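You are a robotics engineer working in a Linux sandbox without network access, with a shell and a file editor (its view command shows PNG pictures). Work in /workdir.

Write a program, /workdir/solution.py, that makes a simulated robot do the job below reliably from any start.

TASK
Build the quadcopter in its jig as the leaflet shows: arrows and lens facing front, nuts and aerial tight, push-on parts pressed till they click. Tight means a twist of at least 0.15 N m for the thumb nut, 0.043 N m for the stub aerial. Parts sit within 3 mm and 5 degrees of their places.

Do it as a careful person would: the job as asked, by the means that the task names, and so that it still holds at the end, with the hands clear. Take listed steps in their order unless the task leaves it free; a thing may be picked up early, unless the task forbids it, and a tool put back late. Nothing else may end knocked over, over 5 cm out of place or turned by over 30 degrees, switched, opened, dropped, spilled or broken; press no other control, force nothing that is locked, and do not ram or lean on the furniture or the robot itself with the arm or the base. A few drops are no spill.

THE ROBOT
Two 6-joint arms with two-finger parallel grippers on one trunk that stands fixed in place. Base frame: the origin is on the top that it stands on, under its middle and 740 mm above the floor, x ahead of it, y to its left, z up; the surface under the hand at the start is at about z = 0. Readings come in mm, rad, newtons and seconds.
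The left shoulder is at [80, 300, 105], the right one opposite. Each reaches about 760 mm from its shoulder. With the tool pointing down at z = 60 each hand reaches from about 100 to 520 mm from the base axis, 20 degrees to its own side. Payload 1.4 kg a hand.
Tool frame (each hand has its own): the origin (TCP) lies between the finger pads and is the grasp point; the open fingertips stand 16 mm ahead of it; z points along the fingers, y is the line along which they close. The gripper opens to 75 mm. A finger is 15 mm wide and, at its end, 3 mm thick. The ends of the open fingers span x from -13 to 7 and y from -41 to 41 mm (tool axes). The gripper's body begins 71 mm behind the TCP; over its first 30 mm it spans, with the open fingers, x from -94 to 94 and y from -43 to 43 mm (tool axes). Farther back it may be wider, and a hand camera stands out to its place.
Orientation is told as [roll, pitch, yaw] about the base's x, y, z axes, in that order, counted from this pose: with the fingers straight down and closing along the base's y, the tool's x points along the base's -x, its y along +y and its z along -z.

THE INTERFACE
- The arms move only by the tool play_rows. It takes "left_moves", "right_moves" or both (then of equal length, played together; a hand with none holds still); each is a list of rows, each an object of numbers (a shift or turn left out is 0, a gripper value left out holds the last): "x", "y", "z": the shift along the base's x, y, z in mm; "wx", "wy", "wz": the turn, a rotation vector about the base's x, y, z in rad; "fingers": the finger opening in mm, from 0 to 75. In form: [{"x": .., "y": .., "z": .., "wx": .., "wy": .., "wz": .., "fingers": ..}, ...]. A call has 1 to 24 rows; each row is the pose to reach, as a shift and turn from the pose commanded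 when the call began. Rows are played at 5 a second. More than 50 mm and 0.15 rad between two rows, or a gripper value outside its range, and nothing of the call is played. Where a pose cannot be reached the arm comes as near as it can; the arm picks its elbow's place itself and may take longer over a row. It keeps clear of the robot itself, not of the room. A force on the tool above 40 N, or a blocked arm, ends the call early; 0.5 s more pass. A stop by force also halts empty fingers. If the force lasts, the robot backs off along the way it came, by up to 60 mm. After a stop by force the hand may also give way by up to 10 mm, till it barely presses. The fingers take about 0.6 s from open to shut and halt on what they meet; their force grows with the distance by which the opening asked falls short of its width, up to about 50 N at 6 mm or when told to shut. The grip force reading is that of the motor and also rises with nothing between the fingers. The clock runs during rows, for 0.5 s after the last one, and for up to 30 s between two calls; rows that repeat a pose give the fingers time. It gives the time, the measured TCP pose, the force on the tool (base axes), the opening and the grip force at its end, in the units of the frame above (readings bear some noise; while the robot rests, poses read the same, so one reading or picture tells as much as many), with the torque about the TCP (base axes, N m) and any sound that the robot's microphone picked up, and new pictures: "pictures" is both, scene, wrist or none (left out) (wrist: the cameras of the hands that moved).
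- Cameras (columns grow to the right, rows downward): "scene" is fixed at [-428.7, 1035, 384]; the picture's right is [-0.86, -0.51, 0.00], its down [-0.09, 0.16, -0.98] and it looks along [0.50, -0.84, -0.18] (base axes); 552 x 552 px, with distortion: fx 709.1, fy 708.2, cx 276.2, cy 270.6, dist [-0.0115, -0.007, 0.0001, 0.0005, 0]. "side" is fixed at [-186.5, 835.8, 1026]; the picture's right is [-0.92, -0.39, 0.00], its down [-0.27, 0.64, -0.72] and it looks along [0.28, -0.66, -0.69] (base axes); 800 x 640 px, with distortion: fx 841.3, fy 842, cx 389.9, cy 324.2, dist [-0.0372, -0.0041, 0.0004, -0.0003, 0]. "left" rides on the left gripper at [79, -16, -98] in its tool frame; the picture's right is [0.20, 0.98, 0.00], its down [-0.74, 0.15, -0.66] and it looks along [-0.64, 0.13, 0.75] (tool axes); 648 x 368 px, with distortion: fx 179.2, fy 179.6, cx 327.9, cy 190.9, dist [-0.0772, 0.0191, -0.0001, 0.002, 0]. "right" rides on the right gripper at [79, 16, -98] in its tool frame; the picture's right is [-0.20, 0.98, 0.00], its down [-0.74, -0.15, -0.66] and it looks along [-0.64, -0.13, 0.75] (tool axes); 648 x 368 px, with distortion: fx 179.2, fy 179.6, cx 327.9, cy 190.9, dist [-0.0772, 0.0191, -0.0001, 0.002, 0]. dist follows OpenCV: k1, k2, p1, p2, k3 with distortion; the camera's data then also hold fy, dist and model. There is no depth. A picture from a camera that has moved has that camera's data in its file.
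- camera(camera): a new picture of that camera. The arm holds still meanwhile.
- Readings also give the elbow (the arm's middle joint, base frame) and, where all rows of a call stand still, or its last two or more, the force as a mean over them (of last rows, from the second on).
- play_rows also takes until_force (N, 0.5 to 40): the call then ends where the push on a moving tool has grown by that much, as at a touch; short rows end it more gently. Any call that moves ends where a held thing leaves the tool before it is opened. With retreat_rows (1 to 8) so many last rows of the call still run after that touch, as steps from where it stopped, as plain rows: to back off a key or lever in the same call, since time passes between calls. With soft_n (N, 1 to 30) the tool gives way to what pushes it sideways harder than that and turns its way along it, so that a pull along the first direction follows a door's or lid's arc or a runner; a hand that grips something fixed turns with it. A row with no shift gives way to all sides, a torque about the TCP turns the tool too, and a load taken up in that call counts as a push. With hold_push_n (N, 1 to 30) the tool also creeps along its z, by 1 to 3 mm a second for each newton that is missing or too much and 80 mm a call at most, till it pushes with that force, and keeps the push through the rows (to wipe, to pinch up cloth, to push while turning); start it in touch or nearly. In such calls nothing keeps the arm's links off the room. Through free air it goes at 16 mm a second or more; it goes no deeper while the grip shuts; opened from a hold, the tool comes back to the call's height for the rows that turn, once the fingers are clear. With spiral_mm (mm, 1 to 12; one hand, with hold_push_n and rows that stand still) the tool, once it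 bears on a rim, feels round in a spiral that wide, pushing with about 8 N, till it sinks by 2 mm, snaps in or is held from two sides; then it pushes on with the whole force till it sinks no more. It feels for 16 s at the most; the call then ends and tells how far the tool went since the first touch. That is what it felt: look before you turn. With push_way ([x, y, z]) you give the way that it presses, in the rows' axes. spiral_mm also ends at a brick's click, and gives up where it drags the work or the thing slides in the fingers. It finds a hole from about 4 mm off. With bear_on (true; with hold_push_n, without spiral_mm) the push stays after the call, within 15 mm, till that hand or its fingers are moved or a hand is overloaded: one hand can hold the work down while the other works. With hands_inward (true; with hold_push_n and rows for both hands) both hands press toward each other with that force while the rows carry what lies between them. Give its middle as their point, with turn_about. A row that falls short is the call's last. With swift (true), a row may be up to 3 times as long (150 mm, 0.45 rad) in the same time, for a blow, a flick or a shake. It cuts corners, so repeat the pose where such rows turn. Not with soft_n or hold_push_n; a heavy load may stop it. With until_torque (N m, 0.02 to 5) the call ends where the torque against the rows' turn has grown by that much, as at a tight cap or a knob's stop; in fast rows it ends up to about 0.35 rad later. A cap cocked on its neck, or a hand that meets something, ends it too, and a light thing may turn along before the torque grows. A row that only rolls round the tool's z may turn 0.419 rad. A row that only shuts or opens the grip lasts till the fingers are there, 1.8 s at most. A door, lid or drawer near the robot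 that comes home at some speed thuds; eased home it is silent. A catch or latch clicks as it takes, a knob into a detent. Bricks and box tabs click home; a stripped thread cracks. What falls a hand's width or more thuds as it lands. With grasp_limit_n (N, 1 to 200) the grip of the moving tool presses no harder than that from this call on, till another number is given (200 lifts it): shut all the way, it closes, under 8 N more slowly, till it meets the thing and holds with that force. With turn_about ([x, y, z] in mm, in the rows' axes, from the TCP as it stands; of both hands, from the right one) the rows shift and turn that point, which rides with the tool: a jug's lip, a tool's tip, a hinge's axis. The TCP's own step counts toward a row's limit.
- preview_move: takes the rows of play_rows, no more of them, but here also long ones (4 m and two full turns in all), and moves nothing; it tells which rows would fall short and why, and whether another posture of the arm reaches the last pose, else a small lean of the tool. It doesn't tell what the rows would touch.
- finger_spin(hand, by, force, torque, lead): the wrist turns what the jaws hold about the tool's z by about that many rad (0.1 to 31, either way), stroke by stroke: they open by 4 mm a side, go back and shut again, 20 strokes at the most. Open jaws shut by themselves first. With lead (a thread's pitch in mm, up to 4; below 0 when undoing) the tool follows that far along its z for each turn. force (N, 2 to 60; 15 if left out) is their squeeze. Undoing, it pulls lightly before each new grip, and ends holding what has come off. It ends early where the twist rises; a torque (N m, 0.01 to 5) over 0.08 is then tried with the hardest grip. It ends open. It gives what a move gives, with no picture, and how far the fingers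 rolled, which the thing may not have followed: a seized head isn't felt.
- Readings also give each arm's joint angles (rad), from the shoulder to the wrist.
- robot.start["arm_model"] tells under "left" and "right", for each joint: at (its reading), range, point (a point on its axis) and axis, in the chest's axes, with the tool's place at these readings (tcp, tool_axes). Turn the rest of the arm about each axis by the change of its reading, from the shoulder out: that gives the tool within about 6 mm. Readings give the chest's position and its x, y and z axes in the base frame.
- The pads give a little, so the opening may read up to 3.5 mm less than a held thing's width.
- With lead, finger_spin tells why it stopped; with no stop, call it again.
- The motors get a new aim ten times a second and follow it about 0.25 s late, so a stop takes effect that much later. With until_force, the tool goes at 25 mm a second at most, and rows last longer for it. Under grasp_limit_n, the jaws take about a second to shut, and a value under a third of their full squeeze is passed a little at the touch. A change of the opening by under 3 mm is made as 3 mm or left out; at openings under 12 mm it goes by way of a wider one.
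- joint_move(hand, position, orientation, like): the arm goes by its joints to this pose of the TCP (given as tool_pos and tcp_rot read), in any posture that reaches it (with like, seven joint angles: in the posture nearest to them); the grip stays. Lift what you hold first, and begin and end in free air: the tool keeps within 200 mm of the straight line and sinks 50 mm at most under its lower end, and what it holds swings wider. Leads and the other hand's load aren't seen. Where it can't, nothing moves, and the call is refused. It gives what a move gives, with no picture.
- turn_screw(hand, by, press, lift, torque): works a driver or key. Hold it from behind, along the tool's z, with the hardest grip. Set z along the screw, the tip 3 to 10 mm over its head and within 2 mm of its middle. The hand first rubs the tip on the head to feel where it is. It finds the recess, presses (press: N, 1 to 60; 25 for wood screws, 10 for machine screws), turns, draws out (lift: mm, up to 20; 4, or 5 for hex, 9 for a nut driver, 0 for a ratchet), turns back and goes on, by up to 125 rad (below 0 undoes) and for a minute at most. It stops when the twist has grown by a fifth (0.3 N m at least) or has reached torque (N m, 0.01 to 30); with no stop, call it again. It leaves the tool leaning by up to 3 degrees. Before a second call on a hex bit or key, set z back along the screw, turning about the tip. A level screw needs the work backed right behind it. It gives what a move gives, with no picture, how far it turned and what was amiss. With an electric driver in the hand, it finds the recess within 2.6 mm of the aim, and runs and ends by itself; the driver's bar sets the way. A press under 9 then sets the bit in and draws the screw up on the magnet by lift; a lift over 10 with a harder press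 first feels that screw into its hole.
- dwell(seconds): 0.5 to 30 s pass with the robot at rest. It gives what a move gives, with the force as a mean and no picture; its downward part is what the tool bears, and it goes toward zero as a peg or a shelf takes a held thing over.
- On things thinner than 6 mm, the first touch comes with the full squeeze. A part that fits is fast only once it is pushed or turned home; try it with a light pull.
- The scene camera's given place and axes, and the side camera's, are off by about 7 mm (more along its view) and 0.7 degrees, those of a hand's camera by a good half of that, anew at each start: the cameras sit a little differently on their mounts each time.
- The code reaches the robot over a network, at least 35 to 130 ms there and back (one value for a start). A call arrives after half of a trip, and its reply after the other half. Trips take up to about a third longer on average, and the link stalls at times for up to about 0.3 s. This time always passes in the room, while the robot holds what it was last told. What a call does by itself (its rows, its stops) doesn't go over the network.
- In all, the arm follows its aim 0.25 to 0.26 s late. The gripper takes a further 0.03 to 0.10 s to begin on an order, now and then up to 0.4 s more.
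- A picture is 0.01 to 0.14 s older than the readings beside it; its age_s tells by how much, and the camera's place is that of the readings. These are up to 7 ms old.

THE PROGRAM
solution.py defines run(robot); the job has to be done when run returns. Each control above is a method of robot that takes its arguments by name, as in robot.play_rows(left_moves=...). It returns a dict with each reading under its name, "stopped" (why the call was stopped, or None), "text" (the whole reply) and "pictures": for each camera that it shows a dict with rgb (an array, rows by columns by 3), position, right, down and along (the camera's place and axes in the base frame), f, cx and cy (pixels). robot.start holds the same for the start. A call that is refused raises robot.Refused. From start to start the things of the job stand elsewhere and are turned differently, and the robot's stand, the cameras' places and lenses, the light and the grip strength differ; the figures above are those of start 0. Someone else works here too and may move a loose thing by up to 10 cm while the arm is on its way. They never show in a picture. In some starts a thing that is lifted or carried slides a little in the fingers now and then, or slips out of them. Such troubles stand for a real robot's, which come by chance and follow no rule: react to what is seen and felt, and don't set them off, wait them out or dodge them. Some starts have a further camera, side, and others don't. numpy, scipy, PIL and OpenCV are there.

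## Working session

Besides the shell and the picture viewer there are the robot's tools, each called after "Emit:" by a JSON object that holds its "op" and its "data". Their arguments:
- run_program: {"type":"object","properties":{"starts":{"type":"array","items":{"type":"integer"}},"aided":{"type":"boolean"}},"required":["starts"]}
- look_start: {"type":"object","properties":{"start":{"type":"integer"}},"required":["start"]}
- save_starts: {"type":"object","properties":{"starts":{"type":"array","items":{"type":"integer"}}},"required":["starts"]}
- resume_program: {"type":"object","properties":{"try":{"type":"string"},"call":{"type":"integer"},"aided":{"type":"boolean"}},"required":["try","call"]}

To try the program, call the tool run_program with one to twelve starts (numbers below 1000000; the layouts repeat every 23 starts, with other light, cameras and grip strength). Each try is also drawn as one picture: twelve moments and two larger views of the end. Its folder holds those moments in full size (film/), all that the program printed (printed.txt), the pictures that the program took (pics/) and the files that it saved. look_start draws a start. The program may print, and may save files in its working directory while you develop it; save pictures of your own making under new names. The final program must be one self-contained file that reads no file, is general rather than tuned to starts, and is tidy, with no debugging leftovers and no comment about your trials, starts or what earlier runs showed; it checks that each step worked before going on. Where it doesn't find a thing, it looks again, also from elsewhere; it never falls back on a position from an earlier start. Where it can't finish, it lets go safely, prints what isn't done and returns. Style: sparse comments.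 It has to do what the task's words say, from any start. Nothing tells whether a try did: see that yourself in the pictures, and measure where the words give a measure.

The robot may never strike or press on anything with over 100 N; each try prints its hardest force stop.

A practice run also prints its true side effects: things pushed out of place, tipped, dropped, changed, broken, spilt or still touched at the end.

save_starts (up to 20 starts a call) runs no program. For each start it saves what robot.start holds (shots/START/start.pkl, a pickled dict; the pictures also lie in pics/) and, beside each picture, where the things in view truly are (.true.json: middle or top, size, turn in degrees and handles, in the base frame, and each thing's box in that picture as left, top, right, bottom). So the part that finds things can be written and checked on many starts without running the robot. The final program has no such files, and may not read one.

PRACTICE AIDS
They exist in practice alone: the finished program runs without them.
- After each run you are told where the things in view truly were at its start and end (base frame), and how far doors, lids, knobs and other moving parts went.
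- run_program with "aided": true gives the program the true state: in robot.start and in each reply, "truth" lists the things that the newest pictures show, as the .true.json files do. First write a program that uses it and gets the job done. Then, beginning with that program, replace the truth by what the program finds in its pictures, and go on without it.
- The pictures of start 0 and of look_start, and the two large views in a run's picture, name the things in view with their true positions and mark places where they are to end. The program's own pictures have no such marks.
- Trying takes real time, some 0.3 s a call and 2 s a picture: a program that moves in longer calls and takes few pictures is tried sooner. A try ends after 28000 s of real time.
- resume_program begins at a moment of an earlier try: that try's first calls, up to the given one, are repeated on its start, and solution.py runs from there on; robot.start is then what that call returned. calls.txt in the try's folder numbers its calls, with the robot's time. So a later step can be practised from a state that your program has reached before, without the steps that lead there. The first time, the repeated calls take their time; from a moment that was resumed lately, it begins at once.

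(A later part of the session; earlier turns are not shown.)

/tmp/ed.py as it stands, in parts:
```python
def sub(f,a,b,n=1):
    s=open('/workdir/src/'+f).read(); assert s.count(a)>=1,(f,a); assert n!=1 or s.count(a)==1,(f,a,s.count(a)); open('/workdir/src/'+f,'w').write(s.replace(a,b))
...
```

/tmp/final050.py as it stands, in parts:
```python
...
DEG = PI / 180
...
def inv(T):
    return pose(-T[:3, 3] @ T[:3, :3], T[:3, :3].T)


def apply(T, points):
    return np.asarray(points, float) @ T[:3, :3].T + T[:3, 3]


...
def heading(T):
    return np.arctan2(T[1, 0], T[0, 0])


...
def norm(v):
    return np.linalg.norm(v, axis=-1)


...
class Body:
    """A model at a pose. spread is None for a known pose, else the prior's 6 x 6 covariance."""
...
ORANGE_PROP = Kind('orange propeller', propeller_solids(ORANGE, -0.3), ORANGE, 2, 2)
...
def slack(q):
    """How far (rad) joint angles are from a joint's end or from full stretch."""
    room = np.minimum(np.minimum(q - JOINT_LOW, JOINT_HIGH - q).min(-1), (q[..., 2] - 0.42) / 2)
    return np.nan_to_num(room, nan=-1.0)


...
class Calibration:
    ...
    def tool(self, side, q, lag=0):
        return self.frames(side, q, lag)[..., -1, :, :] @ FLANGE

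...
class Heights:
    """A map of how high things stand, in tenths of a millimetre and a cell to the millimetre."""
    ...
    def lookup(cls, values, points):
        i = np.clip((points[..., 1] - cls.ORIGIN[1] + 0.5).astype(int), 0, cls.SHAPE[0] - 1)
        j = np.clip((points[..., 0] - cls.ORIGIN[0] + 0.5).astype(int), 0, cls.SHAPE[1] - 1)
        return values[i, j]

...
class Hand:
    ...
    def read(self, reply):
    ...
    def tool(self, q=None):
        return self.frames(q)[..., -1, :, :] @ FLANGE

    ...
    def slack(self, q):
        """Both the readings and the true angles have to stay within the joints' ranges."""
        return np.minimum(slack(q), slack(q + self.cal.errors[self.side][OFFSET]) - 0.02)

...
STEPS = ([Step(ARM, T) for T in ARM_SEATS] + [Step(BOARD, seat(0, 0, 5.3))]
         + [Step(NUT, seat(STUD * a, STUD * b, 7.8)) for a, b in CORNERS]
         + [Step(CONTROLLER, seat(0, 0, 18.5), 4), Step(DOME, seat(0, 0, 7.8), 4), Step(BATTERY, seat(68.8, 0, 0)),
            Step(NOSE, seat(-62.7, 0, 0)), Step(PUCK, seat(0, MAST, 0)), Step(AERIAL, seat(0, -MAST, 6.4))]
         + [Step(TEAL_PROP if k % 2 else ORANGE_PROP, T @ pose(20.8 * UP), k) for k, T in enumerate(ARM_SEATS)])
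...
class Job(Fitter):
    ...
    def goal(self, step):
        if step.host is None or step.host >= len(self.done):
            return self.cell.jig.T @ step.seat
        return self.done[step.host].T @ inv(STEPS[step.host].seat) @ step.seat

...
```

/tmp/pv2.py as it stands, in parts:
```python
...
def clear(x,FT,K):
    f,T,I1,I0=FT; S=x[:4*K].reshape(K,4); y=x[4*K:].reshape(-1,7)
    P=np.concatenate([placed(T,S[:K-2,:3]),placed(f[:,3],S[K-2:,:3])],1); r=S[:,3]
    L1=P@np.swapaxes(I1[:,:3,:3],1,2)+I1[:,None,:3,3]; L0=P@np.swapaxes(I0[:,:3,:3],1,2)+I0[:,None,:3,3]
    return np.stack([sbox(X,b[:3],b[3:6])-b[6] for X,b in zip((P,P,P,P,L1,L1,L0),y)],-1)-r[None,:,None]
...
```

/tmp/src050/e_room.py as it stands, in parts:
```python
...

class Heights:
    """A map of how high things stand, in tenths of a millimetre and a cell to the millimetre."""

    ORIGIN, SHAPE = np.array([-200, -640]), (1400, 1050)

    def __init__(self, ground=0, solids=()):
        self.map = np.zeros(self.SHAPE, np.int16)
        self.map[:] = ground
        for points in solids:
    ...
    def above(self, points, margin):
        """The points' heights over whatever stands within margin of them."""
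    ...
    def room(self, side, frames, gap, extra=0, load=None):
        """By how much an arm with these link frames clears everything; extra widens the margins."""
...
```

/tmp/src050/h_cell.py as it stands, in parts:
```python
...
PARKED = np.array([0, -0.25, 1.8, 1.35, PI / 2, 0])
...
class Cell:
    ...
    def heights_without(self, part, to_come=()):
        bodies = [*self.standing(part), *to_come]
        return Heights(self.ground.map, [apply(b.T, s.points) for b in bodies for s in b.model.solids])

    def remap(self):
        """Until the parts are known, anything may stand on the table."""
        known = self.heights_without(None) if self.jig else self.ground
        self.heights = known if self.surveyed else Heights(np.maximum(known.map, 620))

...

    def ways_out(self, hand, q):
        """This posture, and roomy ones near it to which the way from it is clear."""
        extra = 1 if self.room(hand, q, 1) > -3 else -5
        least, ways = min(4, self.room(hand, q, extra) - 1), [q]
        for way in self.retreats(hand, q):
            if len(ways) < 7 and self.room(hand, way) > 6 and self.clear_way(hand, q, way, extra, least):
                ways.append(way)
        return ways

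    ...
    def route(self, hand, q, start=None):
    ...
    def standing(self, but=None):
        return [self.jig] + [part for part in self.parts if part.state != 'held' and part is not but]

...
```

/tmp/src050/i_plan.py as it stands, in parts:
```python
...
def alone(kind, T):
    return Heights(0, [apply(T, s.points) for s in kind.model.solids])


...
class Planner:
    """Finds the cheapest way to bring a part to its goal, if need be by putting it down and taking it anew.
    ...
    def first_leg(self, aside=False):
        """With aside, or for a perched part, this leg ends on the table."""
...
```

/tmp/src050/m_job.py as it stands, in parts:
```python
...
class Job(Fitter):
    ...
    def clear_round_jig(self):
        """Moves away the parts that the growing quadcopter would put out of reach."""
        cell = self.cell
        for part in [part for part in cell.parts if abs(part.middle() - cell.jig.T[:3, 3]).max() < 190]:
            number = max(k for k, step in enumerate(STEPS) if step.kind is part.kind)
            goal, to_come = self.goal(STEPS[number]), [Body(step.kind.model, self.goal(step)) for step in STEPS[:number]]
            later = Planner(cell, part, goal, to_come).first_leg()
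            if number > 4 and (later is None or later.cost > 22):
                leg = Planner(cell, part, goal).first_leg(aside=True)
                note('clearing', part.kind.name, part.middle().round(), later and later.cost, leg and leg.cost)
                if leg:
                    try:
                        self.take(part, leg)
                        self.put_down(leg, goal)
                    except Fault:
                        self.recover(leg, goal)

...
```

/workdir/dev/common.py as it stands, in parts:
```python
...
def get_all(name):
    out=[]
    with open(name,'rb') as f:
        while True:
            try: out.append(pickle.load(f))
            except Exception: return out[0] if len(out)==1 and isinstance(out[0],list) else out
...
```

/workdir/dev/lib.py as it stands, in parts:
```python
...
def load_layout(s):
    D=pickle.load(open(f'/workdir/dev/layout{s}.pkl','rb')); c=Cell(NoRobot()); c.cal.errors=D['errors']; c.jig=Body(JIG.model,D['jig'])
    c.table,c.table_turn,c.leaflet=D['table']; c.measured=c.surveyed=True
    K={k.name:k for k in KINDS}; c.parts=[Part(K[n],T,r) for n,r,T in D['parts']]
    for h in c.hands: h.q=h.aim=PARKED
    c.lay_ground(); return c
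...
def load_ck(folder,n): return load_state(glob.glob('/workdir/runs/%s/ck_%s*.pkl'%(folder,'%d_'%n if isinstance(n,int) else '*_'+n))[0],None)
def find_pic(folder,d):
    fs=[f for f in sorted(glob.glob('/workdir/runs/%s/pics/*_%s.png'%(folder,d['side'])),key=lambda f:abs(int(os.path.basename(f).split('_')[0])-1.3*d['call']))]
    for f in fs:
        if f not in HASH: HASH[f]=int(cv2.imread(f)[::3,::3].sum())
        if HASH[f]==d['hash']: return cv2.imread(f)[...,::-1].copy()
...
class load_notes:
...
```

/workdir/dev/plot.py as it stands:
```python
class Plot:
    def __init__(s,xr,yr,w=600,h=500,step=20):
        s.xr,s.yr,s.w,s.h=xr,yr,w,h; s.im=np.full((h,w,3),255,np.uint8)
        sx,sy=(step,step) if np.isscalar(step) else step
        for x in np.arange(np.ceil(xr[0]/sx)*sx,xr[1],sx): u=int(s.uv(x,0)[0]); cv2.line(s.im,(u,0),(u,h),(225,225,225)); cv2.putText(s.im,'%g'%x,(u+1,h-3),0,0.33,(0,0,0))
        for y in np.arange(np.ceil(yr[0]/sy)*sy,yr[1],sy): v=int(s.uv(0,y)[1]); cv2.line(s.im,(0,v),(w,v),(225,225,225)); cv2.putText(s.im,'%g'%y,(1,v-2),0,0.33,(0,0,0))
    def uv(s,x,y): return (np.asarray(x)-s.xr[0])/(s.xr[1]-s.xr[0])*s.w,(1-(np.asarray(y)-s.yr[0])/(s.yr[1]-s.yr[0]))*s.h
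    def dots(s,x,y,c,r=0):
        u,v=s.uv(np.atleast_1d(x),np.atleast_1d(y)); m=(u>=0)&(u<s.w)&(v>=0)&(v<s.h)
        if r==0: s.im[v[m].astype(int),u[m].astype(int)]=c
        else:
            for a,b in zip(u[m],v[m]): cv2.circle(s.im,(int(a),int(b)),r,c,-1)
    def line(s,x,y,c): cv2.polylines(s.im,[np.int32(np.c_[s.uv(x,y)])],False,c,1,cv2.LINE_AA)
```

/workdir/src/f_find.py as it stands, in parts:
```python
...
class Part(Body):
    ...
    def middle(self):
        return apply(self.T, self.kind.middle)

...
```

```bash
cd /workdir && cat > /tmp/v.py <<'E'
exec(open('/workdir/dev/lib.py').read())
N=load_notes('052_start141')
ims=[]
for k in (163,165,167,168,169,170):
    tag,v,b=N[k]
    im=find_pic('052_start141',N.L[k][1]).copy()
    cv2.putText(im,str(k),(5,20),0,0.6,(255,255,0),2); ims.append(im)
M=np.vstack([np.hstack(ims[i:i+2]) for i in (0,2,4)])
cv2.imwrite('/workdir/pics/c141.png',M[...,::-1])
job=load_ck('052_start141','s17')
print(type(job))
c=job.cell if hasattr(job,'cell') else job
print('jig',c.jig.T[:3,3],heading(c.jig.T)/DEG)
for p in c.parts: print(p.kind.name,p.state,p.middle().round(1),round(heading(p.T)/DEG))
E
python /tmp/v.py; cat dev/common.py | head -80
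```

```text
<class 'sol.Cell'>
jig [324.45  21.74   0.  ] -0.13903106211242067
power board fitted [324.4  22.2  38.5] 0
dome cover fitted [324.   22.2  57.8] 90
battery fitted [393.2  21.6  43.3] 180
teal propeller fitted [404.2 -59.1  57.7] 135
teal propeller loose [  44.4 -135.8    6.9] 86
orange propeller fitted [402.7 103.3  57.7] -133
orange propeller loose [406.7 -93.1   6.9] 22
flight controller fitted [324.1  22.2  52.8] 0
thumb nut fitted [290.5 -12.1  49.9] 45
thumb nut fitted [358.3 -12.2  49.9] -45
thumb nut fitted [290.6  55.7  49.9] 15
thumb nut fitted [358.4  55.6  49.9] 60
nose camera fitted [260.6  21.9  42.3] 0
positioning puck fitted [324.6  81.5  50.3] 60
motor arm fitted [258.5 -45.1  37.1] -135
stub aerial fitted [324.3 -38.1  56.6] -60
motor arm fitted [389.5  89.1  37.1] 47
motor arm fitted [390.5 -45.3  37.1] -45
motor arm fitted [257.8  87.7  37.1] 135


import pickle,time,os,sys,traceback,types,glob,resource
np.set_printoptions(precision=2,suppress=True,linewidth=170)
SOL=types.ModuleType('sol'); sys.modules['sol']=SOL
for _n,_v in list(globals().items()):
    if isinstance(_v,type) and _v.__module__==__name__ or _n in ('Hold','Leg','Step','Thread'): _v.__module__='sol'; setattr(SOL,_n,_v)
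SHARED={k.name:k for k in KINDS+[JIG]}; SHARED.update({'m '+k.name:k.model for k in KINDS+[JIG]}); SHARED.update(plate=PLATE,stand=STAND); NAME={id(k.model):k.name for k in KINDS+[JIG]}; NAME.update({id(PLATE):'plate',id(STAND):'stand'})
class TimeUp(BaseException): pass
class Counted:
    cap=1e9
    def __init__(s,robot,n=0): s.robot,s.n,s.start,s.Refused=robot,n,robot.start,robot.Refused; s.t=robot.start.get('time_s',0)
    def __getattr__(s,name):
        def call(**k):
            if s.t>s.cap: s.cap=1e9; raise TimeUp()
            r=getattr(s.robot,name)(**k); s.n+=1; s.t=r.get('time_s',s.t); return r
        return call
def save_state(c,robot,tag):
    class P(pickle.Pickler):
        def persistent_id(s,o):
            if o is robot: return 'robot'
            if isinstance(o,Heights) or o is c.top or any(o is h.reply for h in c.hands): return 'none'
            if isinstance(o,(Kind,Model)):
                for n,v in SHARED.items():
                    if v is o: return n
    with open('ck_%d_%s.pkl'%(robot.n,tag),'wb') as f: P(f).dump(c)
def load_state(path,robot):
    class U(pickle.Unpickler):
        def persistent_load(s,n): return robot if n=='robot' else None if n=='none' else SHARED[n]
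    c=U(open(path,'rb')).load(); c.lay_ground()
    for h in c.hands:
        for k,v in dict(failed=[],sounds=[],hold=None).items(): h.__dict__.setdefault(k,v)
    if robot:
        for h in c.hands: h.read(robot.start)
    return c
def resume(robot,folder,n):
    robot=Counted(robot,n); return load_state(glob.glob('/workdir/runs/%s/ck_%d_*.pkl'%(folder,n))[0],robot),robot
def slim(v):
    d={k:x for k,x in v.__dict__.items() if k not in ('exposure','riders','free')}
    d['gain'],d['light']=v.exposure.gain,np.float16(v.exposure.light[::2,::2]); return d
def put(name,x):
    if not os.environ.get('NOPUT'):
        with open(name,'ab') as f: pickle.dump(x,f)
def get_all(name):
    out=[]
    with open(name,'rb') as f:
        while True:
            try: out.append(pickle.load(f))
            except Exception: return out[0] if len(out)==1 and isinstance(out[0],list) else out
def dump_views(views):
    for v in views: put('views.pkl',slim(v))
NOTES=[0]; CURRENT=[None,None]
def note(tag,*a):
    out=[tag]
    hs=[x for x in a if isinstance(x,Hand)]
    if hs and CURRENT[0] and tag.strip() in ('lowered','stroke','push','stirred') and 'truth' in hs[0].reply: a=a+('TRUE',tr(hs[0],CURRENT[0],CURRENT[1]))
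    for x in a:
        if isinstance(x,View):
            put('notes.pkl',(tag,slim(x),[(NAME.get(id(b.model),'plate'),b.T) for b in a if isinstance(b,Body)])); out.append('#%d'%NOTES[0]); NOTES[0]+=1
        elif isinstance(x,Body): out.append('sup %.2f ext %d'%(x.support,x.extent)+(' match %.2f shown %.2f'%(x.match,x.shown) if hasattr(x,'match') else ''))
        elif isinstance(x,Hand): out.append('gap %.1f F %s'%(x.gap,x.force.round(1)))
        elif isinstance(x,np.ndarray) and x.shape==(6,) and abs(x[3:]).max()<0.2 and (x<0).any(): out.append(str(np.r_[x[:3],x[3:]/DEG].round(1)))
        else: out.append(str(x))
    print(*out)
def best_leg(c,kind,goal):
    plans=[Planner(c,p,goal) for p in c.parts if p.kind is kind and p.state=='loose']
    for P in sorted(plans,key=lambda P:getattr(P.best_leg(),'cost',99)):
        leg=P.first_leg()
        if leg: break
    return leg,P.part
def said(h):
    t=h.reply['text'].split('\n'); return ' | '.join(l for l in t if not l.startswith(('left_','right_','chest','time_s','left joints','right joints')))
def quiet(): sys.stdout=open('log.txt','w',1)
_play=Hand.play
def _logged(self,aims,fingers=None,look=False,**how):
    a0,q0,r=self.aim,self.q,'raised'
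    try: r=_play(self,aims,fingers,look,**how); return r
    finally:
        R=self.reply
        put('plays.pkl',dict(side=self.side,a0=a0,q0=q0,aims=np.array(aims),q=self.q,how=how,stopped=r,force=self.force,torque=np.array(R[self.side+'_torque']),t=R['time_s'],n=getattr(self.robot,'n',0),said=said(self),fingers=fingers,gap=self.gap))
```

View /workdir/pics/c141.png

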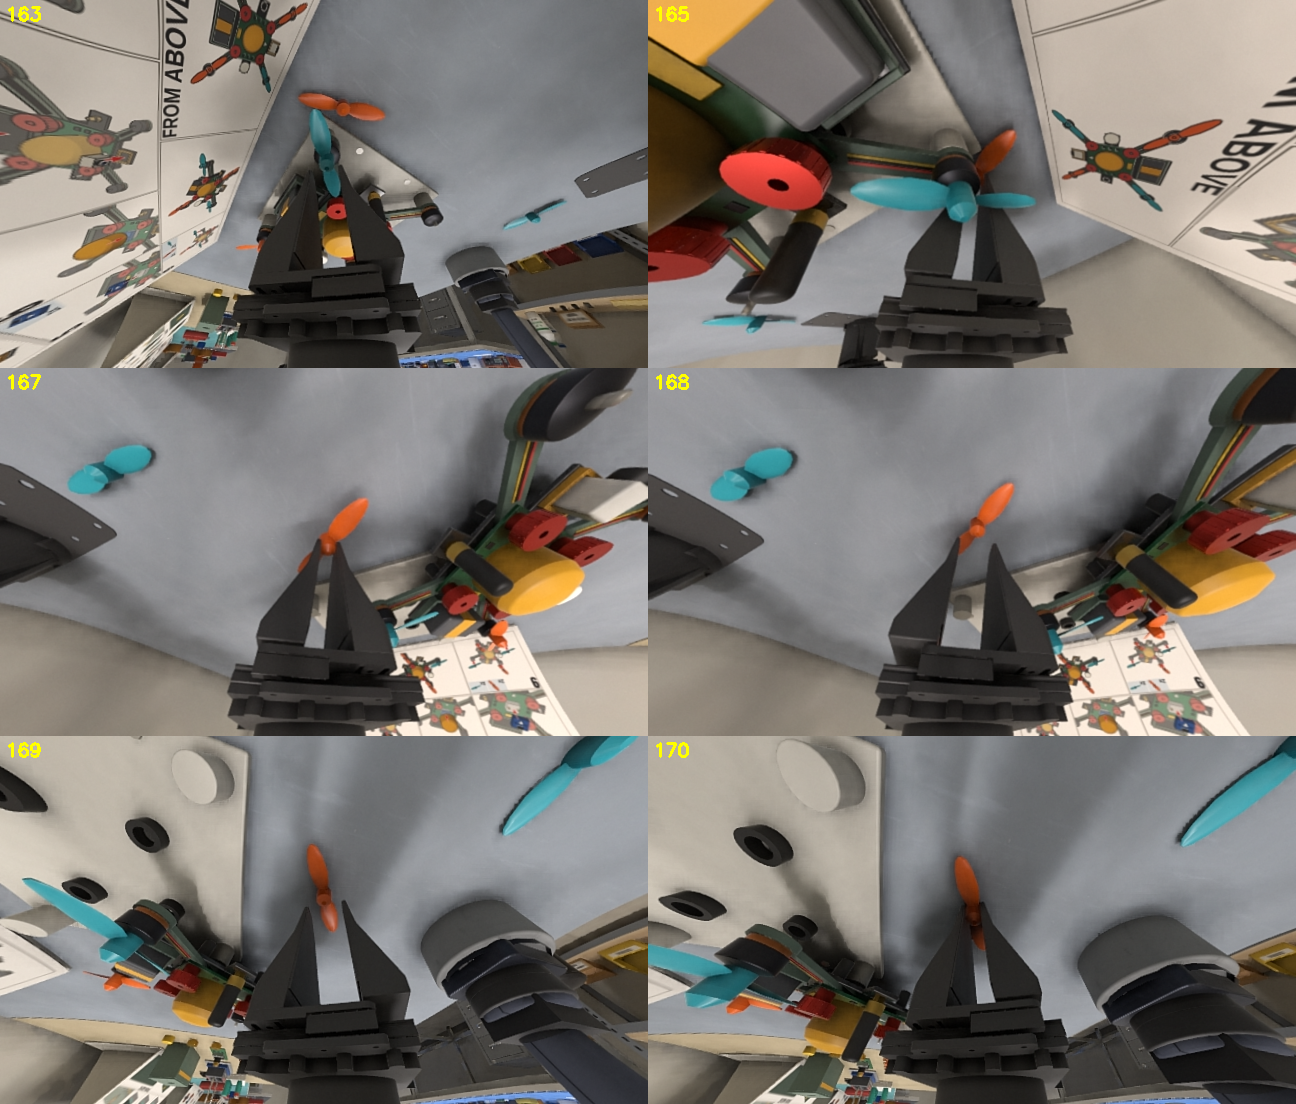

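```bash
cd /workdir && cat > /tmp/v.py <<'E'
exec(open('/workdir/dev/lib.py').read())
c=load_ck('052_start141','s0')
for p in c.parts: print(p.kind.name,p.state,p.middle().round(1),round(heading(p.T)/DEG))
P=get_all('/workdir/runs/052_start141/plays.pkl')
for d in P:
    if 1143<=d['n']<=1151:
        h=[h for h in c.hands if h.side==d['side']][0]
        print(d['n'],d['side'],len(d['aims']),h.tool(d['q0'])[:3,3].round(),h.tool(d['q'])[:3,3].round(),d['force'],d['stopped'],d['gap'],d['said'][:100])
print([s.kind.name for s in STEPS])
for s in range(23):
    try: c=load_layout(s)
    except Exception as e: print(s,e); continue
    job=Job(c)
    out=[]
    for part in c.parts:
        number=max(k for k,step in enumerate(STEPS) if step.kind is part.kind)
        to_come=[Body(step.kind.model,job.goal(step)) for step in STEPS[:number]]
        if not to_come: continue
        pts=np.vstack([apply(b.T,so.points) for b in to_come for so in b.model.solids])
        H=Heights(0,[apply(b.T,so.points) for b in to_come for so in b.model.solids])
        D=cv2.distanceTransform(np.uint8(H.map<20),cv2.DIST_L2,3)
        d=Heights.lookup(D,apply(part.T,part.kind.skin)).min()
        dm=Heights.lookup(D,part.middle())
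        if d<45: out.append('%s %.0f/%.0f'%(part.kind.name,d,dm))
    print(s,out)
E
python /tmp/v.py
```

```text
power board loose [ 252.2 -171.8    3.3] 63
dome cover loose [ 272.7 -335.9   20. ] 0
battery loose [284.2 240.2  13.3] 142
teal propeller loose [ 399.7 -182.     6.9] 80
teal propeller loose [  44.4 -135.8    6.9] 86
orange propeller loose [ 507.1 -333.3    6.9] 97
orange propeller loose [406.7 -93.1   6.9] 22
flight controller loose [ 142.6 -351.2    4.3] -89
thumb nut loose [240.8 449.6  12.1] 0
thumb nut loose [319.  379.8  12.1] 0
thumb nut loose [216.3 242.8  12.1] 0
thumb nut loose [258.5 359.6  12.1] 0
nose camera loose [400.3 308.4  12.3] -161
positioning puck loose [115.8 -41.2  12. ] 91
motor arm loose [151.5 399.8   7.1] -92
stub aerial loose [384.3 466.7   6.8] 118
motor arm loose [403.3 156.3   7.1] -27
motor arm loose [160.1 260.7   7.1] -90
motor arm loose [72.8 30.   7.1] -100
1143 left 3 [405. -92.  32.] [404. -91.  23.] [ 1.1 -0.8 -0.1] None 22.9 
1144 left 1 [404. -91.  23.] [403. -93.  25.] [-1.1  0.7  0.3] None 22.9 
1145 left 3 [403. -93.  25.] [403. -93.  26.] [-0.5  1.6  0.2] None 11.5 
1146 left 1 [403. -93.  26.] [403. -93.  26.] [0.3 0.8 0.9] None 11.5 
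1147 left 3 [403. -93.  26.] [403. -94.  47.] [-3.8  4.9 -0.9] None 11.5 
1148 left 6 [403. -94.  47.] [357. -41. 133.] [ 2.7 -3.   0.4] None 11.5 
1149 left 17 [357. -41. 133.] [157.  -0.  94.] [-0.1 -0.8  0.6] None 11.5 
1150 left 5 [157.  -0.  94.] [156.   0.  50.] [-0.1  0.   0.3] None 11.5 
1151 left 1 [156.   0.  50.] [156.   0.  50.] [-0.5  0.1 -0.5] None 11.5 
['motor arm', 'motor arm', 'motor arm', 'motor arm', 'power board', 'thumb nut', 'thumb nut', 'thumb nut', 'thumb nut', 'flight controller', 'dome cover', 'battery', 'nose camera', 'positioning puck', 'stub aerial', 'orange propeller', 'teal propeller', 'orange propeller', 'teal propeller']
0 ['dome cover 40/67', 'motor arm 24/48']
1 ['power board 42/90']
2 []
3 ['orange propeller 0/15', 'motor arm 24/41']
4 ['flight controller 27/44']
5 ['orange propeller 9/37', 'nose camera 45/61', 'motor arm 30/59']
6 ['teal propeller 5/46']
7 []
8 [Errno 2] No such file or directory: '/workdir/dev/layout8.pkl'
9 [Errno 2] No such file or directory: '/workdir/dev/layout9.pkl'
10 [Errno 2] No such file or directory: '/workdir/dev/layout10.pkl'
11 [Errno 2] No such file or directory: '/workdir/dev/layout11.pkl'
12 [Errno 2] No such file or directory: '/workdir/dev/layout12.pkl'
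13 [Errno 2] No such file or directory: '/workdir/dev/layout13.pkl'
14 [Errno 2] No such file or directory: '/workdir/dev/layout14.pkl'
15 [Errno 2] No such file or directory: '/workdir/dev/layout15.pkl'
16 [Errno 2] No such file or directory: '/workdir/dev/layout16.pkl'
17 [Errno 2] No such file or directory: '/workdir/dev/layout17.pkl'
18 [Errno 2] No such file or directory: '/workdir/dev/layout18.pkl'
19 [Errno 2] No such file or directory: '/workdir/dev/layout19.pkl'
20 [Errno 2] No such file or directory: '/workdir/dev/layout20.pkl'
21 [Errno 2] No such file or directory: '/workdir/dev/layout21.pkl'
22 [Errno 2] No such file or directory: '/workdir/dev/layout22.pkl'
```

```bash
cd /workdir && cp -r src /tmp/src052 && cat > /tmp/p.py <<'E'
exec(open('/tmp/ed.py').read())
sub('h_cell.py','''    def ways_out(self, hand, q):
        """This posture, and roomy ones near it to which the way from it is clear."""
        extra = 1 if self.room(hand, q, 1) > -3 else -5
        least, ways = min(4, self.room(hand, q, extra) - 1), [q]
        for way in self.retreats(hand, q):
''','''    def intrusion(self, hand, a, b):
        """How deep and how far a way runs under or through things."""
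        depth = np.maximum(-self.room(hand, np.linspace(a, b, 16), -5), 0)
        return depth.mean() * norm((hand.tool(b) - hand.tool(a))[:3, 3])

    def ways_out(self, hand, q):
        """This posture, and roomy ones near it to which the way from it is clear."""
        extra = 1 if self.room(hand, q, 1) > -3 else -5
        least, ways, retreats = min(4, self.room(hand, q, extra) - 1), [q], self.retreats(hand, q)
        if least < -10:
            retreats = sorted(retreats, key=lambda way: self.intrusion(hand, q, way))
        for way in retreats:
''')
sub('m_job.py','''            later = Planner(cell, part, goal, to_come).first_leg()
            if number > 4 and (later is None or later.cost > 22):
''','''            later, built = Planner(cell, part, goal, to_come).first_leg(), Heights(0, solids_of(to_come))
            if number > 4 and (later is None or later.cost > 22 or built.above(apply(part.T, part.kind.skin), 12).min() < 0):
''')
sub('m_job.py','would put out of reach."""','would overhang or put out of reach."""')
sub('h_cell.py','''        bodies = [*self.standing(part), *to_come]
        return Heights(self.ground.map, [apply(b.T, s.points) for b in bodies for s in b.model.solids])
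''','''        return Heights(self.ground.map, solids_of([*self.standing(part), *to_come]))
''')
sub('e_room.py','''class Heights:''','''def solids_of(bodies):
    return [apply(body.T, solid.points) for body in bodies for solid in body.model.solids]


class Heights:''')
sub('i_plan.py','''    return Heights(0, [apply(T, s.points) for s in kind.model.solids])''','''    return Heights(0, solids_of([Body(kind.model, T)]))''')
E
python /tmp/p.py && cat > /tmp/v.py <<'E'
exec(open('/workdir/dev/lib.py').read())
c=load_ck('052_start141','s17')
P={d['n']:d for d in get_all('/workdir/runs/052_start141/plays.pkl')}
N=load_notes('052_start141')
tag,v,b=N[165]
h=c.hands[0]; c.hands[1].q=PARKED
part=[p for p in c.parts if p.kind is ORANGE_PROP and p.state=='loose'][0]
h.grip=inv(v.T)@b[0][1]; h.load=part; part.state='held'; h.gap=11.5; c.remap()
h.q=P[1147]['q']
print('room',c.room(h,h.q,1),c.room(h,h.q,-5))
for w in c.retreats(h,h.q): print((h.tool(w)-h.tool())[:3,3].round(),round(c.intrusion(h,h.q,w)),round(float(c.room(h,w)),1),round(float(h.slack(w)),3))
print('ways')
for w in c.ways_out(h,h.q): print((h.tool(w)-h.tool())[:3,3].round())
print('route',[h.tool(w)[:3,3].round() for w in c.route(h,P[1149]['q'])])
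for s in range(8):
    c=load_layout(s); job=Job(c)
    def take(part,leg,fussy=True): print('   take',part.kind.name,part.middle().round(),'->',leg.target[:2,3].round(),leg.hand.side,round(leg.cost,1),leg.hold.penalty)
    job.take=take; job.put_down=lambda *a:None
    t=time.time(); print(s); job.clear_round_jig(); print('  %.1fs'%(time.time()-t))
E
python /tmp/v.py
```

```text
room -33.37347836394086 -33.37347836394086
[-0.  0. 20.] 467 -17.0 0.128
[-0.  0. 45.] 558 8.0 0.021
[-16.  19.  30.] 756 -17.1 0.249
[-30.  34.  55.] 834 11.5 0.281
[-46.  53.  90.] 760 33.0 0.238
[-23. -20.  25.] 609 -4.9 0.077
[23. 20. 25.] 916 -12.7 0.128
[-30.   2.  25.] 720 -15.0 0.227
[ 2. 30. 25.] 949 -22.8 0.251
[-20.  23.  25.] 898 -22.1 0.284
[-26. -23.   8.] 634 8.4 0.129
[26. 23.  8.] 1155 -29.7 0.178
[-35.   2.   8.] 944 -32.0 0.279
[ 2. 35.  8.] 1229 -39.8 0.304
[-23.  26.   8.] 1147 -39.1 0.338
[-70.   5.  50.] 784 24.9 0.275
[ 5. 70. 50.] 1377 4.3 0.323
[-46.  53.  50.] 1089 -7.0 0.388
[ 1. -2. 30.] 553 -4.9 0.184
[-4.  5. 60.] 583 23.2 0.209
[-17.  23. 101.] 630 54.0 0.259
[ 15. -22. 100.] 642 26.4 0.109
[53. 46. 50.] 1131 3.4 0.017
ways
[0. 0. 0.]
[-0.  0. 45.]
[-4.  5. 60.]
[-17.  23. 101.]
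[-26. -23.   8.]
[ 15. -22. 100.]
[-46.  53.  90.]
route [array([385., -72., 148.]), array([157.,  -0.,  94.])]
0
  8.2s
1
  2.0s
2
  4.9s
3
clearing orange propeller [407. -93.   7.] 8.077827458013555 7.732008162500756
   take orange propeller [407. -93.   7.] -> [182. -72.] right 7.7 0
  3.1s
4
  5.6s
5
clearing orange propeller [ 317. -201.    7.] 0.3126086422143885 4.546991184987648
   take orange propeller [ 317. -201.    7.] -> [ 266. -252.] right 4.5 0
  1.4s
6
clearing teal propeller [237. -82.   7.] 2.071069290802244 4.5967457670639975
   take teal propeller [237. -82.   7.] -> [170.  -0.] right 4.6 0
  7.5s
7
  6.3s
```

```bash
cd /workdir && cat > /tmp/p.py <<'E'
exec(open('/tmp/ed.py').read())
sub('h_cell.py','''    def intrusion(self, hand, a, b):
        """How deep and how far a way runs under or through things."""
        depth = np.maximum(-self.room(hand, np.linspace(a, b, 16), -5), 0)
        return depth.mean() * norm((hand.tool(b) - hand.tool(a))[:3, 3])

''','')
sub('h_cell.py','''        least, ways, retreats = min(4, self.room(hand, q, extra) - 1), [q], self.retreats(hand, q)
        if least < -10:
            retreats = sorted(retreats, key=lambda way: self.intrusion(hand, q, way))
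        for way in retreats:
''','''        least, ways = min(4, self.room(hand, q, extra) - 1), [q]
        for way in self.retreats(hand, q):
''')
sub('m_job.py','''            later, built = Planner(cell, part, goal, to_come).first_leg(), Heights(0, solids_of(to_come))
            if number > 4 and (later is None or later.cost > 22 or built.above(apply(part.T, part.kind.skin), 12).min() < 0):
''','''            overhung = Heights(0, solids_of(to_come)).above(apply(part.T, part.kind.skin), 12).min() < 0
            later = Planner(cell, part, goal, to_come).first_leg()
            if number > 4 and (overhung or later is None or later.cost > 22):
''')
E
python /tmp/p.py && diff -r /tmp/src052 src; cat src/l_fit.py | sed -n 1,330p; cat src/z_run.py
```

```text
diff -r /tmp/src052/e_room.py src/e_room.py
57a58,61
> def solids_of(bodies):
>     return [apply(body.T, solid.points) for body in bodies for solid in body.model.solids]
> 
> 
diff -r /tmp/src052/h_cell.py src/h_cell.py
72,73c72
<         bodies = [*self.standing(part), *to_come]
<         return Heights(self.ground.map, [apply(b.T, s.points) for b in bodies for s in b.model.solids])
---
>         return Heights(self.ground.map, solids_of([*self.standing(part), *to_come]))
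diff -r /tmp/src052/i_plan.py src/i_plan.py
62c62
<     return Heights(0, [apply(T, s.points) for s in kind.model.solids])
---
>     return Heights(0, solids_of([Body(kind.model, T)]))
diff -r /tmp/src052/m_job.py src/m_job.py
124c124
<         """Moves away the parts that the growing quadcopter would put out of reach."""
---
>         """Moves away the parts that the growing quadcopter would overhang or put out of reach."""
128a129
>             overhung = Heights(0, solids_of(to_come)).above(apply(part.T, part.kind.skin), 12).min() < 0
130c131
<             if number > 4 and (later is None or later.cost > 22):
---
>             if number > 4 and (overhung or later is None or later.cost > 22):


# ---------------------------------------------------------------- fitting parts

Thread = collections.namedtuple('Thread', 'length pitch twist')
THREADS = {NUT: Thread(5.0, 0.8, 0.22), AERIAL: Thread(2.1, 0.7, 0.08)}
PROPS = (TEAL_PROP, ORANGE_PROP)
PUSHED = (CONTROLLER, DOME, NOSE, PUCK, *PROPS)
PLAY_IN_JIG = spread_of((0.7, 0.7, 0.05), (0.05, 0.05, 1.2))
PLAY_ON_STUDS = spread_of((1.8, 1.8, 0.1), (0.1, 0.1, 2))
TRIALS = [(0, 0), (0, 0), (0, 0), (1.5, 0), (-1.5, 0), (0, 1.5), (0, -1.5)]
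STIRS = [(4, 2.5), (6, 3)]
BOXES = {BATTERY: (14.35, 28, 0), NOSE: (9.9, 10.95, 0)}
# How a box goes into its pocket: its lean, and its lowest corner's offset outwards and over the rim.
LEANING = [(0.25, -2, 3), (0.25, -2, -3.3), (0.25, 3.3, -3.3), (0, 3, -4.3)]
SLACK = 1.4


def arc(a, b, step):
    """Angles from a to b that slow down at the end."""
    shares = np.linspace(0, 1, int(abs(b - a) / step) + 2)[1:-1]
    return a + (b - a) * np.r_[shares, (shares[-1:] + 3) / 4, 1]


class Fitter(Handler):
    """Brings held parts to their seats.

    fast lists the parts that can no longer shift on the base plate; host is the one of them that is to carry the next.
    sighted holds the last seen poses of the host, the base plate and the jig, as the hand reckons them.
    """

    def __init__(self, cell):
        super().__init__(cell)
        self.fast, self.host, self.frame, self.sighted = [], None, PLATE, []

    def aim_at(self, host, but=None):
        own = inv(self.cell.jig.T)
        solids = [s.moved(own @ part.T) for part in self.fast if part not in (host, but) for s in part.model.solids]
        self.host, self.frame = host, Model(PLATE.solids + solids, 1.5)

    def jig_scene(self, but=None):
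        jig = self.cell.jig
        rest = [part for part in self.cell.standing(but)[1:] if part not in self.fast]
        return ([Body(self.host.model, self.host.T, PLAY_ON_STUDS)] if self.host else []) + [
            Body(self.frame, jig.T, PLAY_IN_JIG), Body(STAND, jig.T), *backdrop(rest, jig.T[:3, 3], 200)]

    def sight(self, hand):
        """The correction to the hand's own reckoning, from a look at the jig, and how far its load has slid."""
        view, scene = self.cell.look(hand), self.jig_scene()
        view.spread, expected = spread_of(1.5, 0.3), scene[0].T
        view.riders += [(hand.load.model, hand.grip)] if hand.load else []
        fit([view], scene, (4, 2.5, 1.5))
        note('jig', view, scene[0], gap_between(view.T, hand.camera()), gap_between(scene[0].T, expected))
        view.spread, view.riders = None, view.riders[:1]
        self.sighted = [hand.camera() @ inv(view.T) @ body.T for body in scene[:3]]
        return expected @ inv(self.sighted[0]), self.check_grip(hand, view, scene) if hand.load else 0

    def height(self, hand, goal, bias):
        return self.held_at(hand, bias)[2, 3] - goal[2, 3]

    def stir(self, hand, aim, bias, reach, press):
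        """Slides the held part round on what it has come to rest on, bearing down lightly, so that it drops in."""
        centre = self.tool_for(hand, shifted(aim, (self.height(hand, aim, bias) - press) * UP), bias)
        way = [reach * share * rz(k * PI / 4 + reach)[0] for k, share in enumerate(np.linspace(0.4, 1, 20))]
        hand.play(hand.readings(np.array([shifted(centre, shift) for shift in way])))
        note(' stirred', gap_between(self.held_at(hand, bias), aim), hand)

    def lean_in(self, hand, aim, bias, attempt):
        """Slides a box's lowest corner into that of its pocket and stands it up there, if there is room to lean it."""
        kind, ways = hand.load.kind, []
        for out in np.c_[CORNERS, np.zeros(4)] if kind in BOXES else ():
            corner, axis = out * BOXES[kind], unit(np.cross(UP, out))
            tools = np.array([self.tool_for(hand, aim @ pose(corner + push * out + (ENTRY[kind] + z) * UP, rot(lean * axis))
                                            @ pose(-corner), bias) for lean, push, z in LEANING])
            q = hand.readings(tools)
            if (hand.slack(q).min() > 0.02
                    and self.cell.heights.room(hand.side, hand.frames(q[1:3]), hand.gap, 0).min() > -0.2):
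                ways.append(tools)
        if ways:
            above, *inside = sorted(ways, key=lambda tools: tools[0, 2, 2])[attempt % len(ways)]
            hand.line(above)
            hand.settle(above, 0.8, 2)
            for tool in inside:
                hand.line(tool, 2)
                note(' lean', gap_between(hand.tool(), tool), hand)
        return bool(ways)

    def lower(self, hand, aim, bias, low, high):
        """Lowers the held part towards low, and tells whether it has got under high without slipping off sideways."""
        for stirring in (None, *STIRS):
            if stirring:
                self.stir(hand, aim, bias, *stirring)
            hand.line(self.tool_for(hand, shifted(aim, low * UP), bias), 2)
            note('lowered', gap_between(self.held_at(hand, bias), aim), hand, said(hand))
            if self.height(hand, aim, bias) < high:
                return norm((self.held_at(hand, bias) - aim)[:2, 3]) < 3.6
        return False

    def entries(self, hand, goal, fussy):
        """Sets the held part onto what guides it, time after time; yields whenever it seems to have gone on."""
        kind = hand.load.kind
        entry, rest = ENTRY[kind], THREADS[kind].length if kind in THREADS else 1.2 * (kind in PUSHED)
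        stages = [(entry - 5.5, entry - 2.5)] * (entry - rest > 6) + [(rest - 3, min(rest + 2.2, (rest + entry) / 2 - 0.2))]
        self.cell.travel(hand, hand.readings(self.tool_for(hand, shifted(goal, (entry + 9) * UP))))
        (bias, slid), misjudged = self.sight(hand), np.zeros(3)
        for attempt, trial in enumerate(TRIALS):
            if slid > 2.5 and fussy:
                raise Fault(f'the {kind.name} has slid in the fingers')
            aim = shifted(goal, np.r_[trial, 0])
            above = shifted(aim, (entry + 2.5) * UP)
            hand.line(self.tool_for(hand, above, bias))
            hand.settle(self.tool_for(hand, above, bias), 1.2, 1)
            bias, slid = self.sight(hand)
            bias = shifted(bias, -misjudged)
            if not self.lean_in(hand, aim, bias, attempt):
                hand.settle(self.tool_for(hand, above, bias), 0.5, 4)
                note('lined up', gap_between(self.held_at(hand, bias), goal), misjudged)
            went_on = all(self.lower(hand, aim, bias, *stage) for stage in stages)
            # A part that comes to rest on top of its pins shows how the camera has misjudged the depth.
            off, ray = (self.held_at(hand, bias) - aim)[:3, 3], (goal - hand.camera())[:3, 3]
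            if kind in (CONTROLLER, *PROPS) and 2.2 < off[2] < entry + 1.5 and norm(off[:2]) < 4.6:
                misjudged += 0.7 * (off[2] - entry + 1.5) * ray / ray[2]
            if went_on:
                yield bias, attempt
            hand.line(shifted(hand.tool(), (entry + 2.5 - self.height(hand, goal, bias)) * UP), 4)

    def push(self, hand, forces):
        """Pushes straight down, ever harder, till it clicks or the fingers slide."""
        start, sunk = hand.tool(), 0
        for force in forces:
            if self.clicked(hand) or sunk > 3.5 + 0.15 * force:
                break
            sunk = start[2, 3] - hand.bear_down(shifted(start, -sunk * UP), force)
            note(' push', force, 'sunk %.1f' % sunk, gap_between(hand.tool(), start), hand, said(hand))
        hand.bear_down(shifted(start, -np.clip(sunk, 0, 1.5) * UP), 0.5)
        return self.clicked(hand)

    def clicked(self, hand):
        return any('snap' in sound or 'click' in sound for sound in hand.sounds)

    def press_from_above(self, hand, part):
        """Presses with the fingertips on a part that stands in its place."""
        gap = 7 * (part.kind in PROPS)
        top = part.model.corners[:, 2].max() - 0.3 * gap
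        tools = np.array([pose((top + 6 * abs(np.sin(tilt))) * UP, rz(turn) @ ry(tilt) @ DOWN) @ pose(-FINGER_END * UP)
                          for tilt in np.arange(-3, 4) * 0.15 for turn in np.arange(24) * PI / 12])
        cost = Planner(self.cell, part, part.T).costs(hand, part.T[None], tools, gap, 60, 14)[:, 0]
        tool = part.T @ tools[(cost + np.nan_to_num(abs(hand.readings(part.T @ tools) - hand.q)).max(1)).argmin()]
        self.cell.travel(hand, hand.readings(shifted(tool, 14 * UP)))
        hand.fingers(gap)
        tool = inv(self.sight(hand)[0]) @ tool
        hand.line(shifted(tool, 4 * UP))
        hand.settle(shifted(tool, 4 * UP))
        hand.line(shifted(tool, -2 * UP), 2)
        self.push(hand, (9, 16, 21, 25, 29, 33))
        hand.rise(HOVER)
        return self.clicked(hand)

    def turning(self, hand, kind, seat, seated):
        """The postures, by clockwise angle and height, that turn a part on its stud, and the angles' free range.

        seat and seated are the poses of the part and the tool at the thread's end, as the hand reckons them.
        """
        def postures(angles, heights):
            return hand.readings(np.array([pose(seat[:3, 3] + z * UP, rz(-a)) @ pose(-seat[:3, 3]) @ seated
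                                           for a, z in np.broadcast(angles, heights)]))

        angles = np.arange(-4.2, 4.21, 0.1)
        q = postures(angles, 0)
        free = hand.slack(q) > 0.035
        free[free] = self.cell.heights.room(hand.side, hand.frames(q[free]), opening(HOLDS[kind][0], True), -1) > -0.2
        return (postures, angles[~free & (angles < -0.25)].max(initial=-4.2) + 0.1,
                angles[~free & (angles > 0.25)].min(initial=4.2) - 0.1)

    def screw(self, hand, kind, seat, seated, length):
        """Runs a part down so much of its thread, stroke by stroke, till the twist has risen twice at the same spot."""
        thread, width, wide = THREADS[kind], HOLDS[kind][0].width, opening(HOLDS[kind][0], True) - 1
        postures, first, last = self.turning(hand, kind, seat, seated)
        home, whole = 2 * PI / thread.pitch * np.array([length, thread.length])
        angle, turned, rises, tight = 0, 0, 0, False
        while not tight and turned < 2 * whole and hand.gap > width - 6:
            near = rises or turned + last - angle > home - 2
            way = arc(angle, last, 0.09 if near else 0.24)
            heights = np.maximum(length - (turned + way - angle) * thread.pitch / 2 / PI, 0) - 2 * (turned < 5)
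            rose = hand.play(postures(way, heights), swift=not near, until_torque=thread.twist * (1 if near else 1.5))
            reached = wrap(heading(seated) - heading(hand.tool()) - (angle + last) / 2) + (angle + last) / 2
            rises = (rises + 1 if reached - angle < 0.6 else 1) if rose else 0
            note(' stroke', 'turned %.2f' % (turned + reached - angle), hand, hand.reply[hand.side + '_torque'], said(hand)[:70])
            if rose and reached < last - 0.1:
                way = arc(reached, min(reached + 0.3, last), 0.06)
                hand.play(postures(way, heights[0]))
                reached = way[-1]
                note(' stroke', 'on', hand, hand.reply[hand.side + '_torque'], said(hand)[:70])
            turned += reached - angle
            tight = rises > (1 if turned >= 0.9 * home else 5)
            if not tight:
                angle = max(first, reached - 1.3) if rose else first
                back = postures(np.r_[[reached] * 2, arc(reached, angle, 0.24), [angle] * 4], max(heights[-1], 0))
                hand.play(back, {0: wide, len(back) - 3: 0}, swift=True)
        hand.fingers(wide)
        hand.rise(HOVER)
        return tight

    def reach_round(self, hand, hold, T, grasp):
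        """Brings the open fingers down round a fitted part, and returns its pose as the hand reckons it."""
        self.cell.travel(hand, hand.readings(shifted(T @ grasp, HOVER * UP)))
        hand.fingers(opening(hold, True))
        T = inv(self.sight(hand)[0]) @ T
        self.descend(hand, T @ grasp)
        return T

    def reach_round_thread(self, hand, part):
        hold, plan = HOLDS[part.kind][0], Planner(self.cell, part, part.T)
        grasp = grasps(part.kind, 0, hold)
        cost = plan.onward(hand, hold, grasp, 0)
        g, k = np.unravel_index(cost.argmin(), cost.shape)
        seat = self.reach_round(hand, hold, plan.places[k], grasp[g])
        return seat, seat @ grasp[g]

    def screw_again(self, hand, part):
        poses = self.reach_round_thread(hand, part)
        hand.fingers(0)
        return self.screw(hand, part.kind, *poses, 0)

    def slacken(self, hand, nut):
        postures, first, last = self.turning(hand, NUT, *self.reach_round_thread(hand, nut))
        start = np.clip(first + SLACK, 0, last)
        ahead = np.r_[arc(0, start, 0.12), [start] * 4]
        hand.play(postures(np.r_[ahead, arc(start, max(start - SLACK, first), 0.12)], 0), {len(ahead) - 3: 0})
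        hand.fingers(opening(HOLDS[NUT][0], True))
        hand.rise(HOVER)

    def straighten(self, arm, seat, plate_in_jig):
        """Swings a loose motor arm to its seat on the base plate, and on to where that is with the plate as given."""
        hold, plan = HOLDS[ARM][-1], Planner(self.cell, arm, arm.T)
        grasp = grasps(ARM, 0, hold)
        cost = np.array([plan.costs(hand, arm.T[None], grasp, opening(hold, True), 30)[:, 0] for hand in self.cell.hands])
        h, g = np.unravel_index(cost.argmin(), cost.shape)
        if np.isfinite(cost[h, g]):
            hand = self.cell.hands[h]
            self.aim_at(arm)
            self.reach_round(hand, hold, arm.T, grasp[g])
            hand.fingers(0)
            _, plate, jig = self.sighted
            for T in (plate, jig @ plate_in_jig):
                hand.settle(T @ seat @ grasp[g], 0.4)
                note(' straightened', gap_between(hand.tool(), T @ seat @ grasp[g]), hand, gap_between(inv(jig) @ plate, plate_in_jig))
            hand.fingers(opening(hold, True))
            hand.rise(HOVER)
            arm.T = self.cell.jig.T @ seat

    def fit_part(self, leg, fussy):
        """Fits the held part, and tells whether it has been felt or heard to go home."""
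        hand, goal, part = leg.hand, leg.target, leg.hand.load
        hand.sounds = []
        for bias, attempt in self.entries(hand, goal, fussy):
            if part.kind in THREADS:
                seated = self.tool_for(hand, goal, bias)
                self.leave(hand, goal, 0, 'fitted')
                return self.screw(hand, part.kind, inv(bias) @ goal, seated, THREADS[part.kind].length)
            home = part.kind not in PUSHED or self.push(hand, (8, 13, 17, 20, 23))
            if home or self.height(hand, goal, bias) < 1 + attempt / 4:
                self.let_go(hand, opening(leg.hold, False), goal, 0, 'fitted')
                return home or self.clicked(hand)
        raise Fault(f'the {part.kind.name} does not go into its place')

    def seen_in_place(self, view, part):
        seen, scene = Part(part.kind, part.T), self.jig_scene(part)
        seen.spread, view.spread = spread_of((1.5, 1.5, 1.5), (1, 1, 2)), spread_of(1.5, 0.3)
        fit([view], [*scene, seen], (4, 2.5, 1.5))
        judge(view, seen, scene)
        note('fitted', view, seen, gap_between(seen.T, scene[0].T @ inv(self.host.T if self.host else self.cell.jig.T) @ part.T))
        return seen.shown > 0.15 and seen.extent > 40 and seen.support + max(seen.match, 0) > 0.3

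    def stays_in_place(self, hand, part):
        """Looks whether a part sits where it was left. It counts as lost only once it has been found elsewhere."""
        cell, views = self.cell, []
        for slant in (None, 0.2, 0.65):
            view = cell.look(hand) if slant is None else cell.look_at(hand, part.middle(), 190, slant)
            if view and self.seen_in_place(view, part):
                return True
            views += filter(None, [view])
        cell.find_again([part], views)
        cell.parts = [other for other in cell.parts if not (other.perched and norm(other.middle() - part.middle()) < 4)]
        if cell.missing(part.kind):
            cell.parts.append(part)
            cell.remap()
        return part in cell.parts

    def swung_arms(self, views, scene):
        """The motor arms, each swung round its stud as suits the views best."""
        tries = []
        for swing in np.arange(-3, 4) * 2 * DEG:
            tries.append([])
            for seat in ARM_SEATS:
                T = scene[0].T @ seat @ pose((-STUD_TO_MOTOR, 0, 0), rz(swing)) @ pose((STUD_TO_MOTOR, 0, 0))
                way = 2 * DEG * np.r_[STUD_TO_MOTOR * T[:3, 1], UP]
                tries[-1].append(Body(ARM.model, T, spread_of((0.7, 0.7, 0.1), (0.1, 0.1, 0.4)) + np.outer(way, way)))
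            fit(views, tries[-1] + [Body(body.model, body.T, tracked=False) for body in scene], (3, 2, 1.5))
        return [max(arms, key=lambda arm: arm.support) for arms in zip(*tries)]

    def measure(self, parts, hand):
        """Finds how the arms and the board truly sit on the base plate, and tells how that lies in the jig."""
        cell, jig = self.cell, self.cell.jig.T
        views = list(filter(None, (cell.look_at(hand, jig[:3, 3] + DECK * UP, 190, slant) for slant in (0.1, 0.65))))
        scene = [Body(self.frame, jig, PLAY_IN_JIG), Body(STAND, jig), Body(BOARD.model, parts[4].T, PLAY_ON_STUDS)]
        for view in views:
            view.spread = spread_of(1.5, 0.3)
        fit(views, scene + [Body(ARM.model, arm.T, tracked=False) for arm in parts[:4]], (5, 3, 2, 1.5))
        for view in views:
            view.spread = None
        for part, body in zip(parts, self.swung_arms(views, scene) + scene[2:]):
            T = jig @ inv(scene[0].T) @ body.T
            note('measured', part.kind.name, body, gap_between(T, part.T))
            part.T = T
        cell.remap()
        return inv(jig) @ scene[0].T


def run(robot):
    job = Job(Cell(robot))
    try:
        job.cell.take_stock()
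        job.build()
        job.look_over()
    except Exception as trouble:
        print(f'Stopping: {trouble}.')
    finally:
        job.finish()
    to_do = [f'{step.kind.name} (not fitted)' for step in STEPS[len(job.done):]]
    print('Not done: ' + '; '.join(job.doubts + to_do) + '.' if job.doubts or to_do else 'The quadcopter is built.')
```

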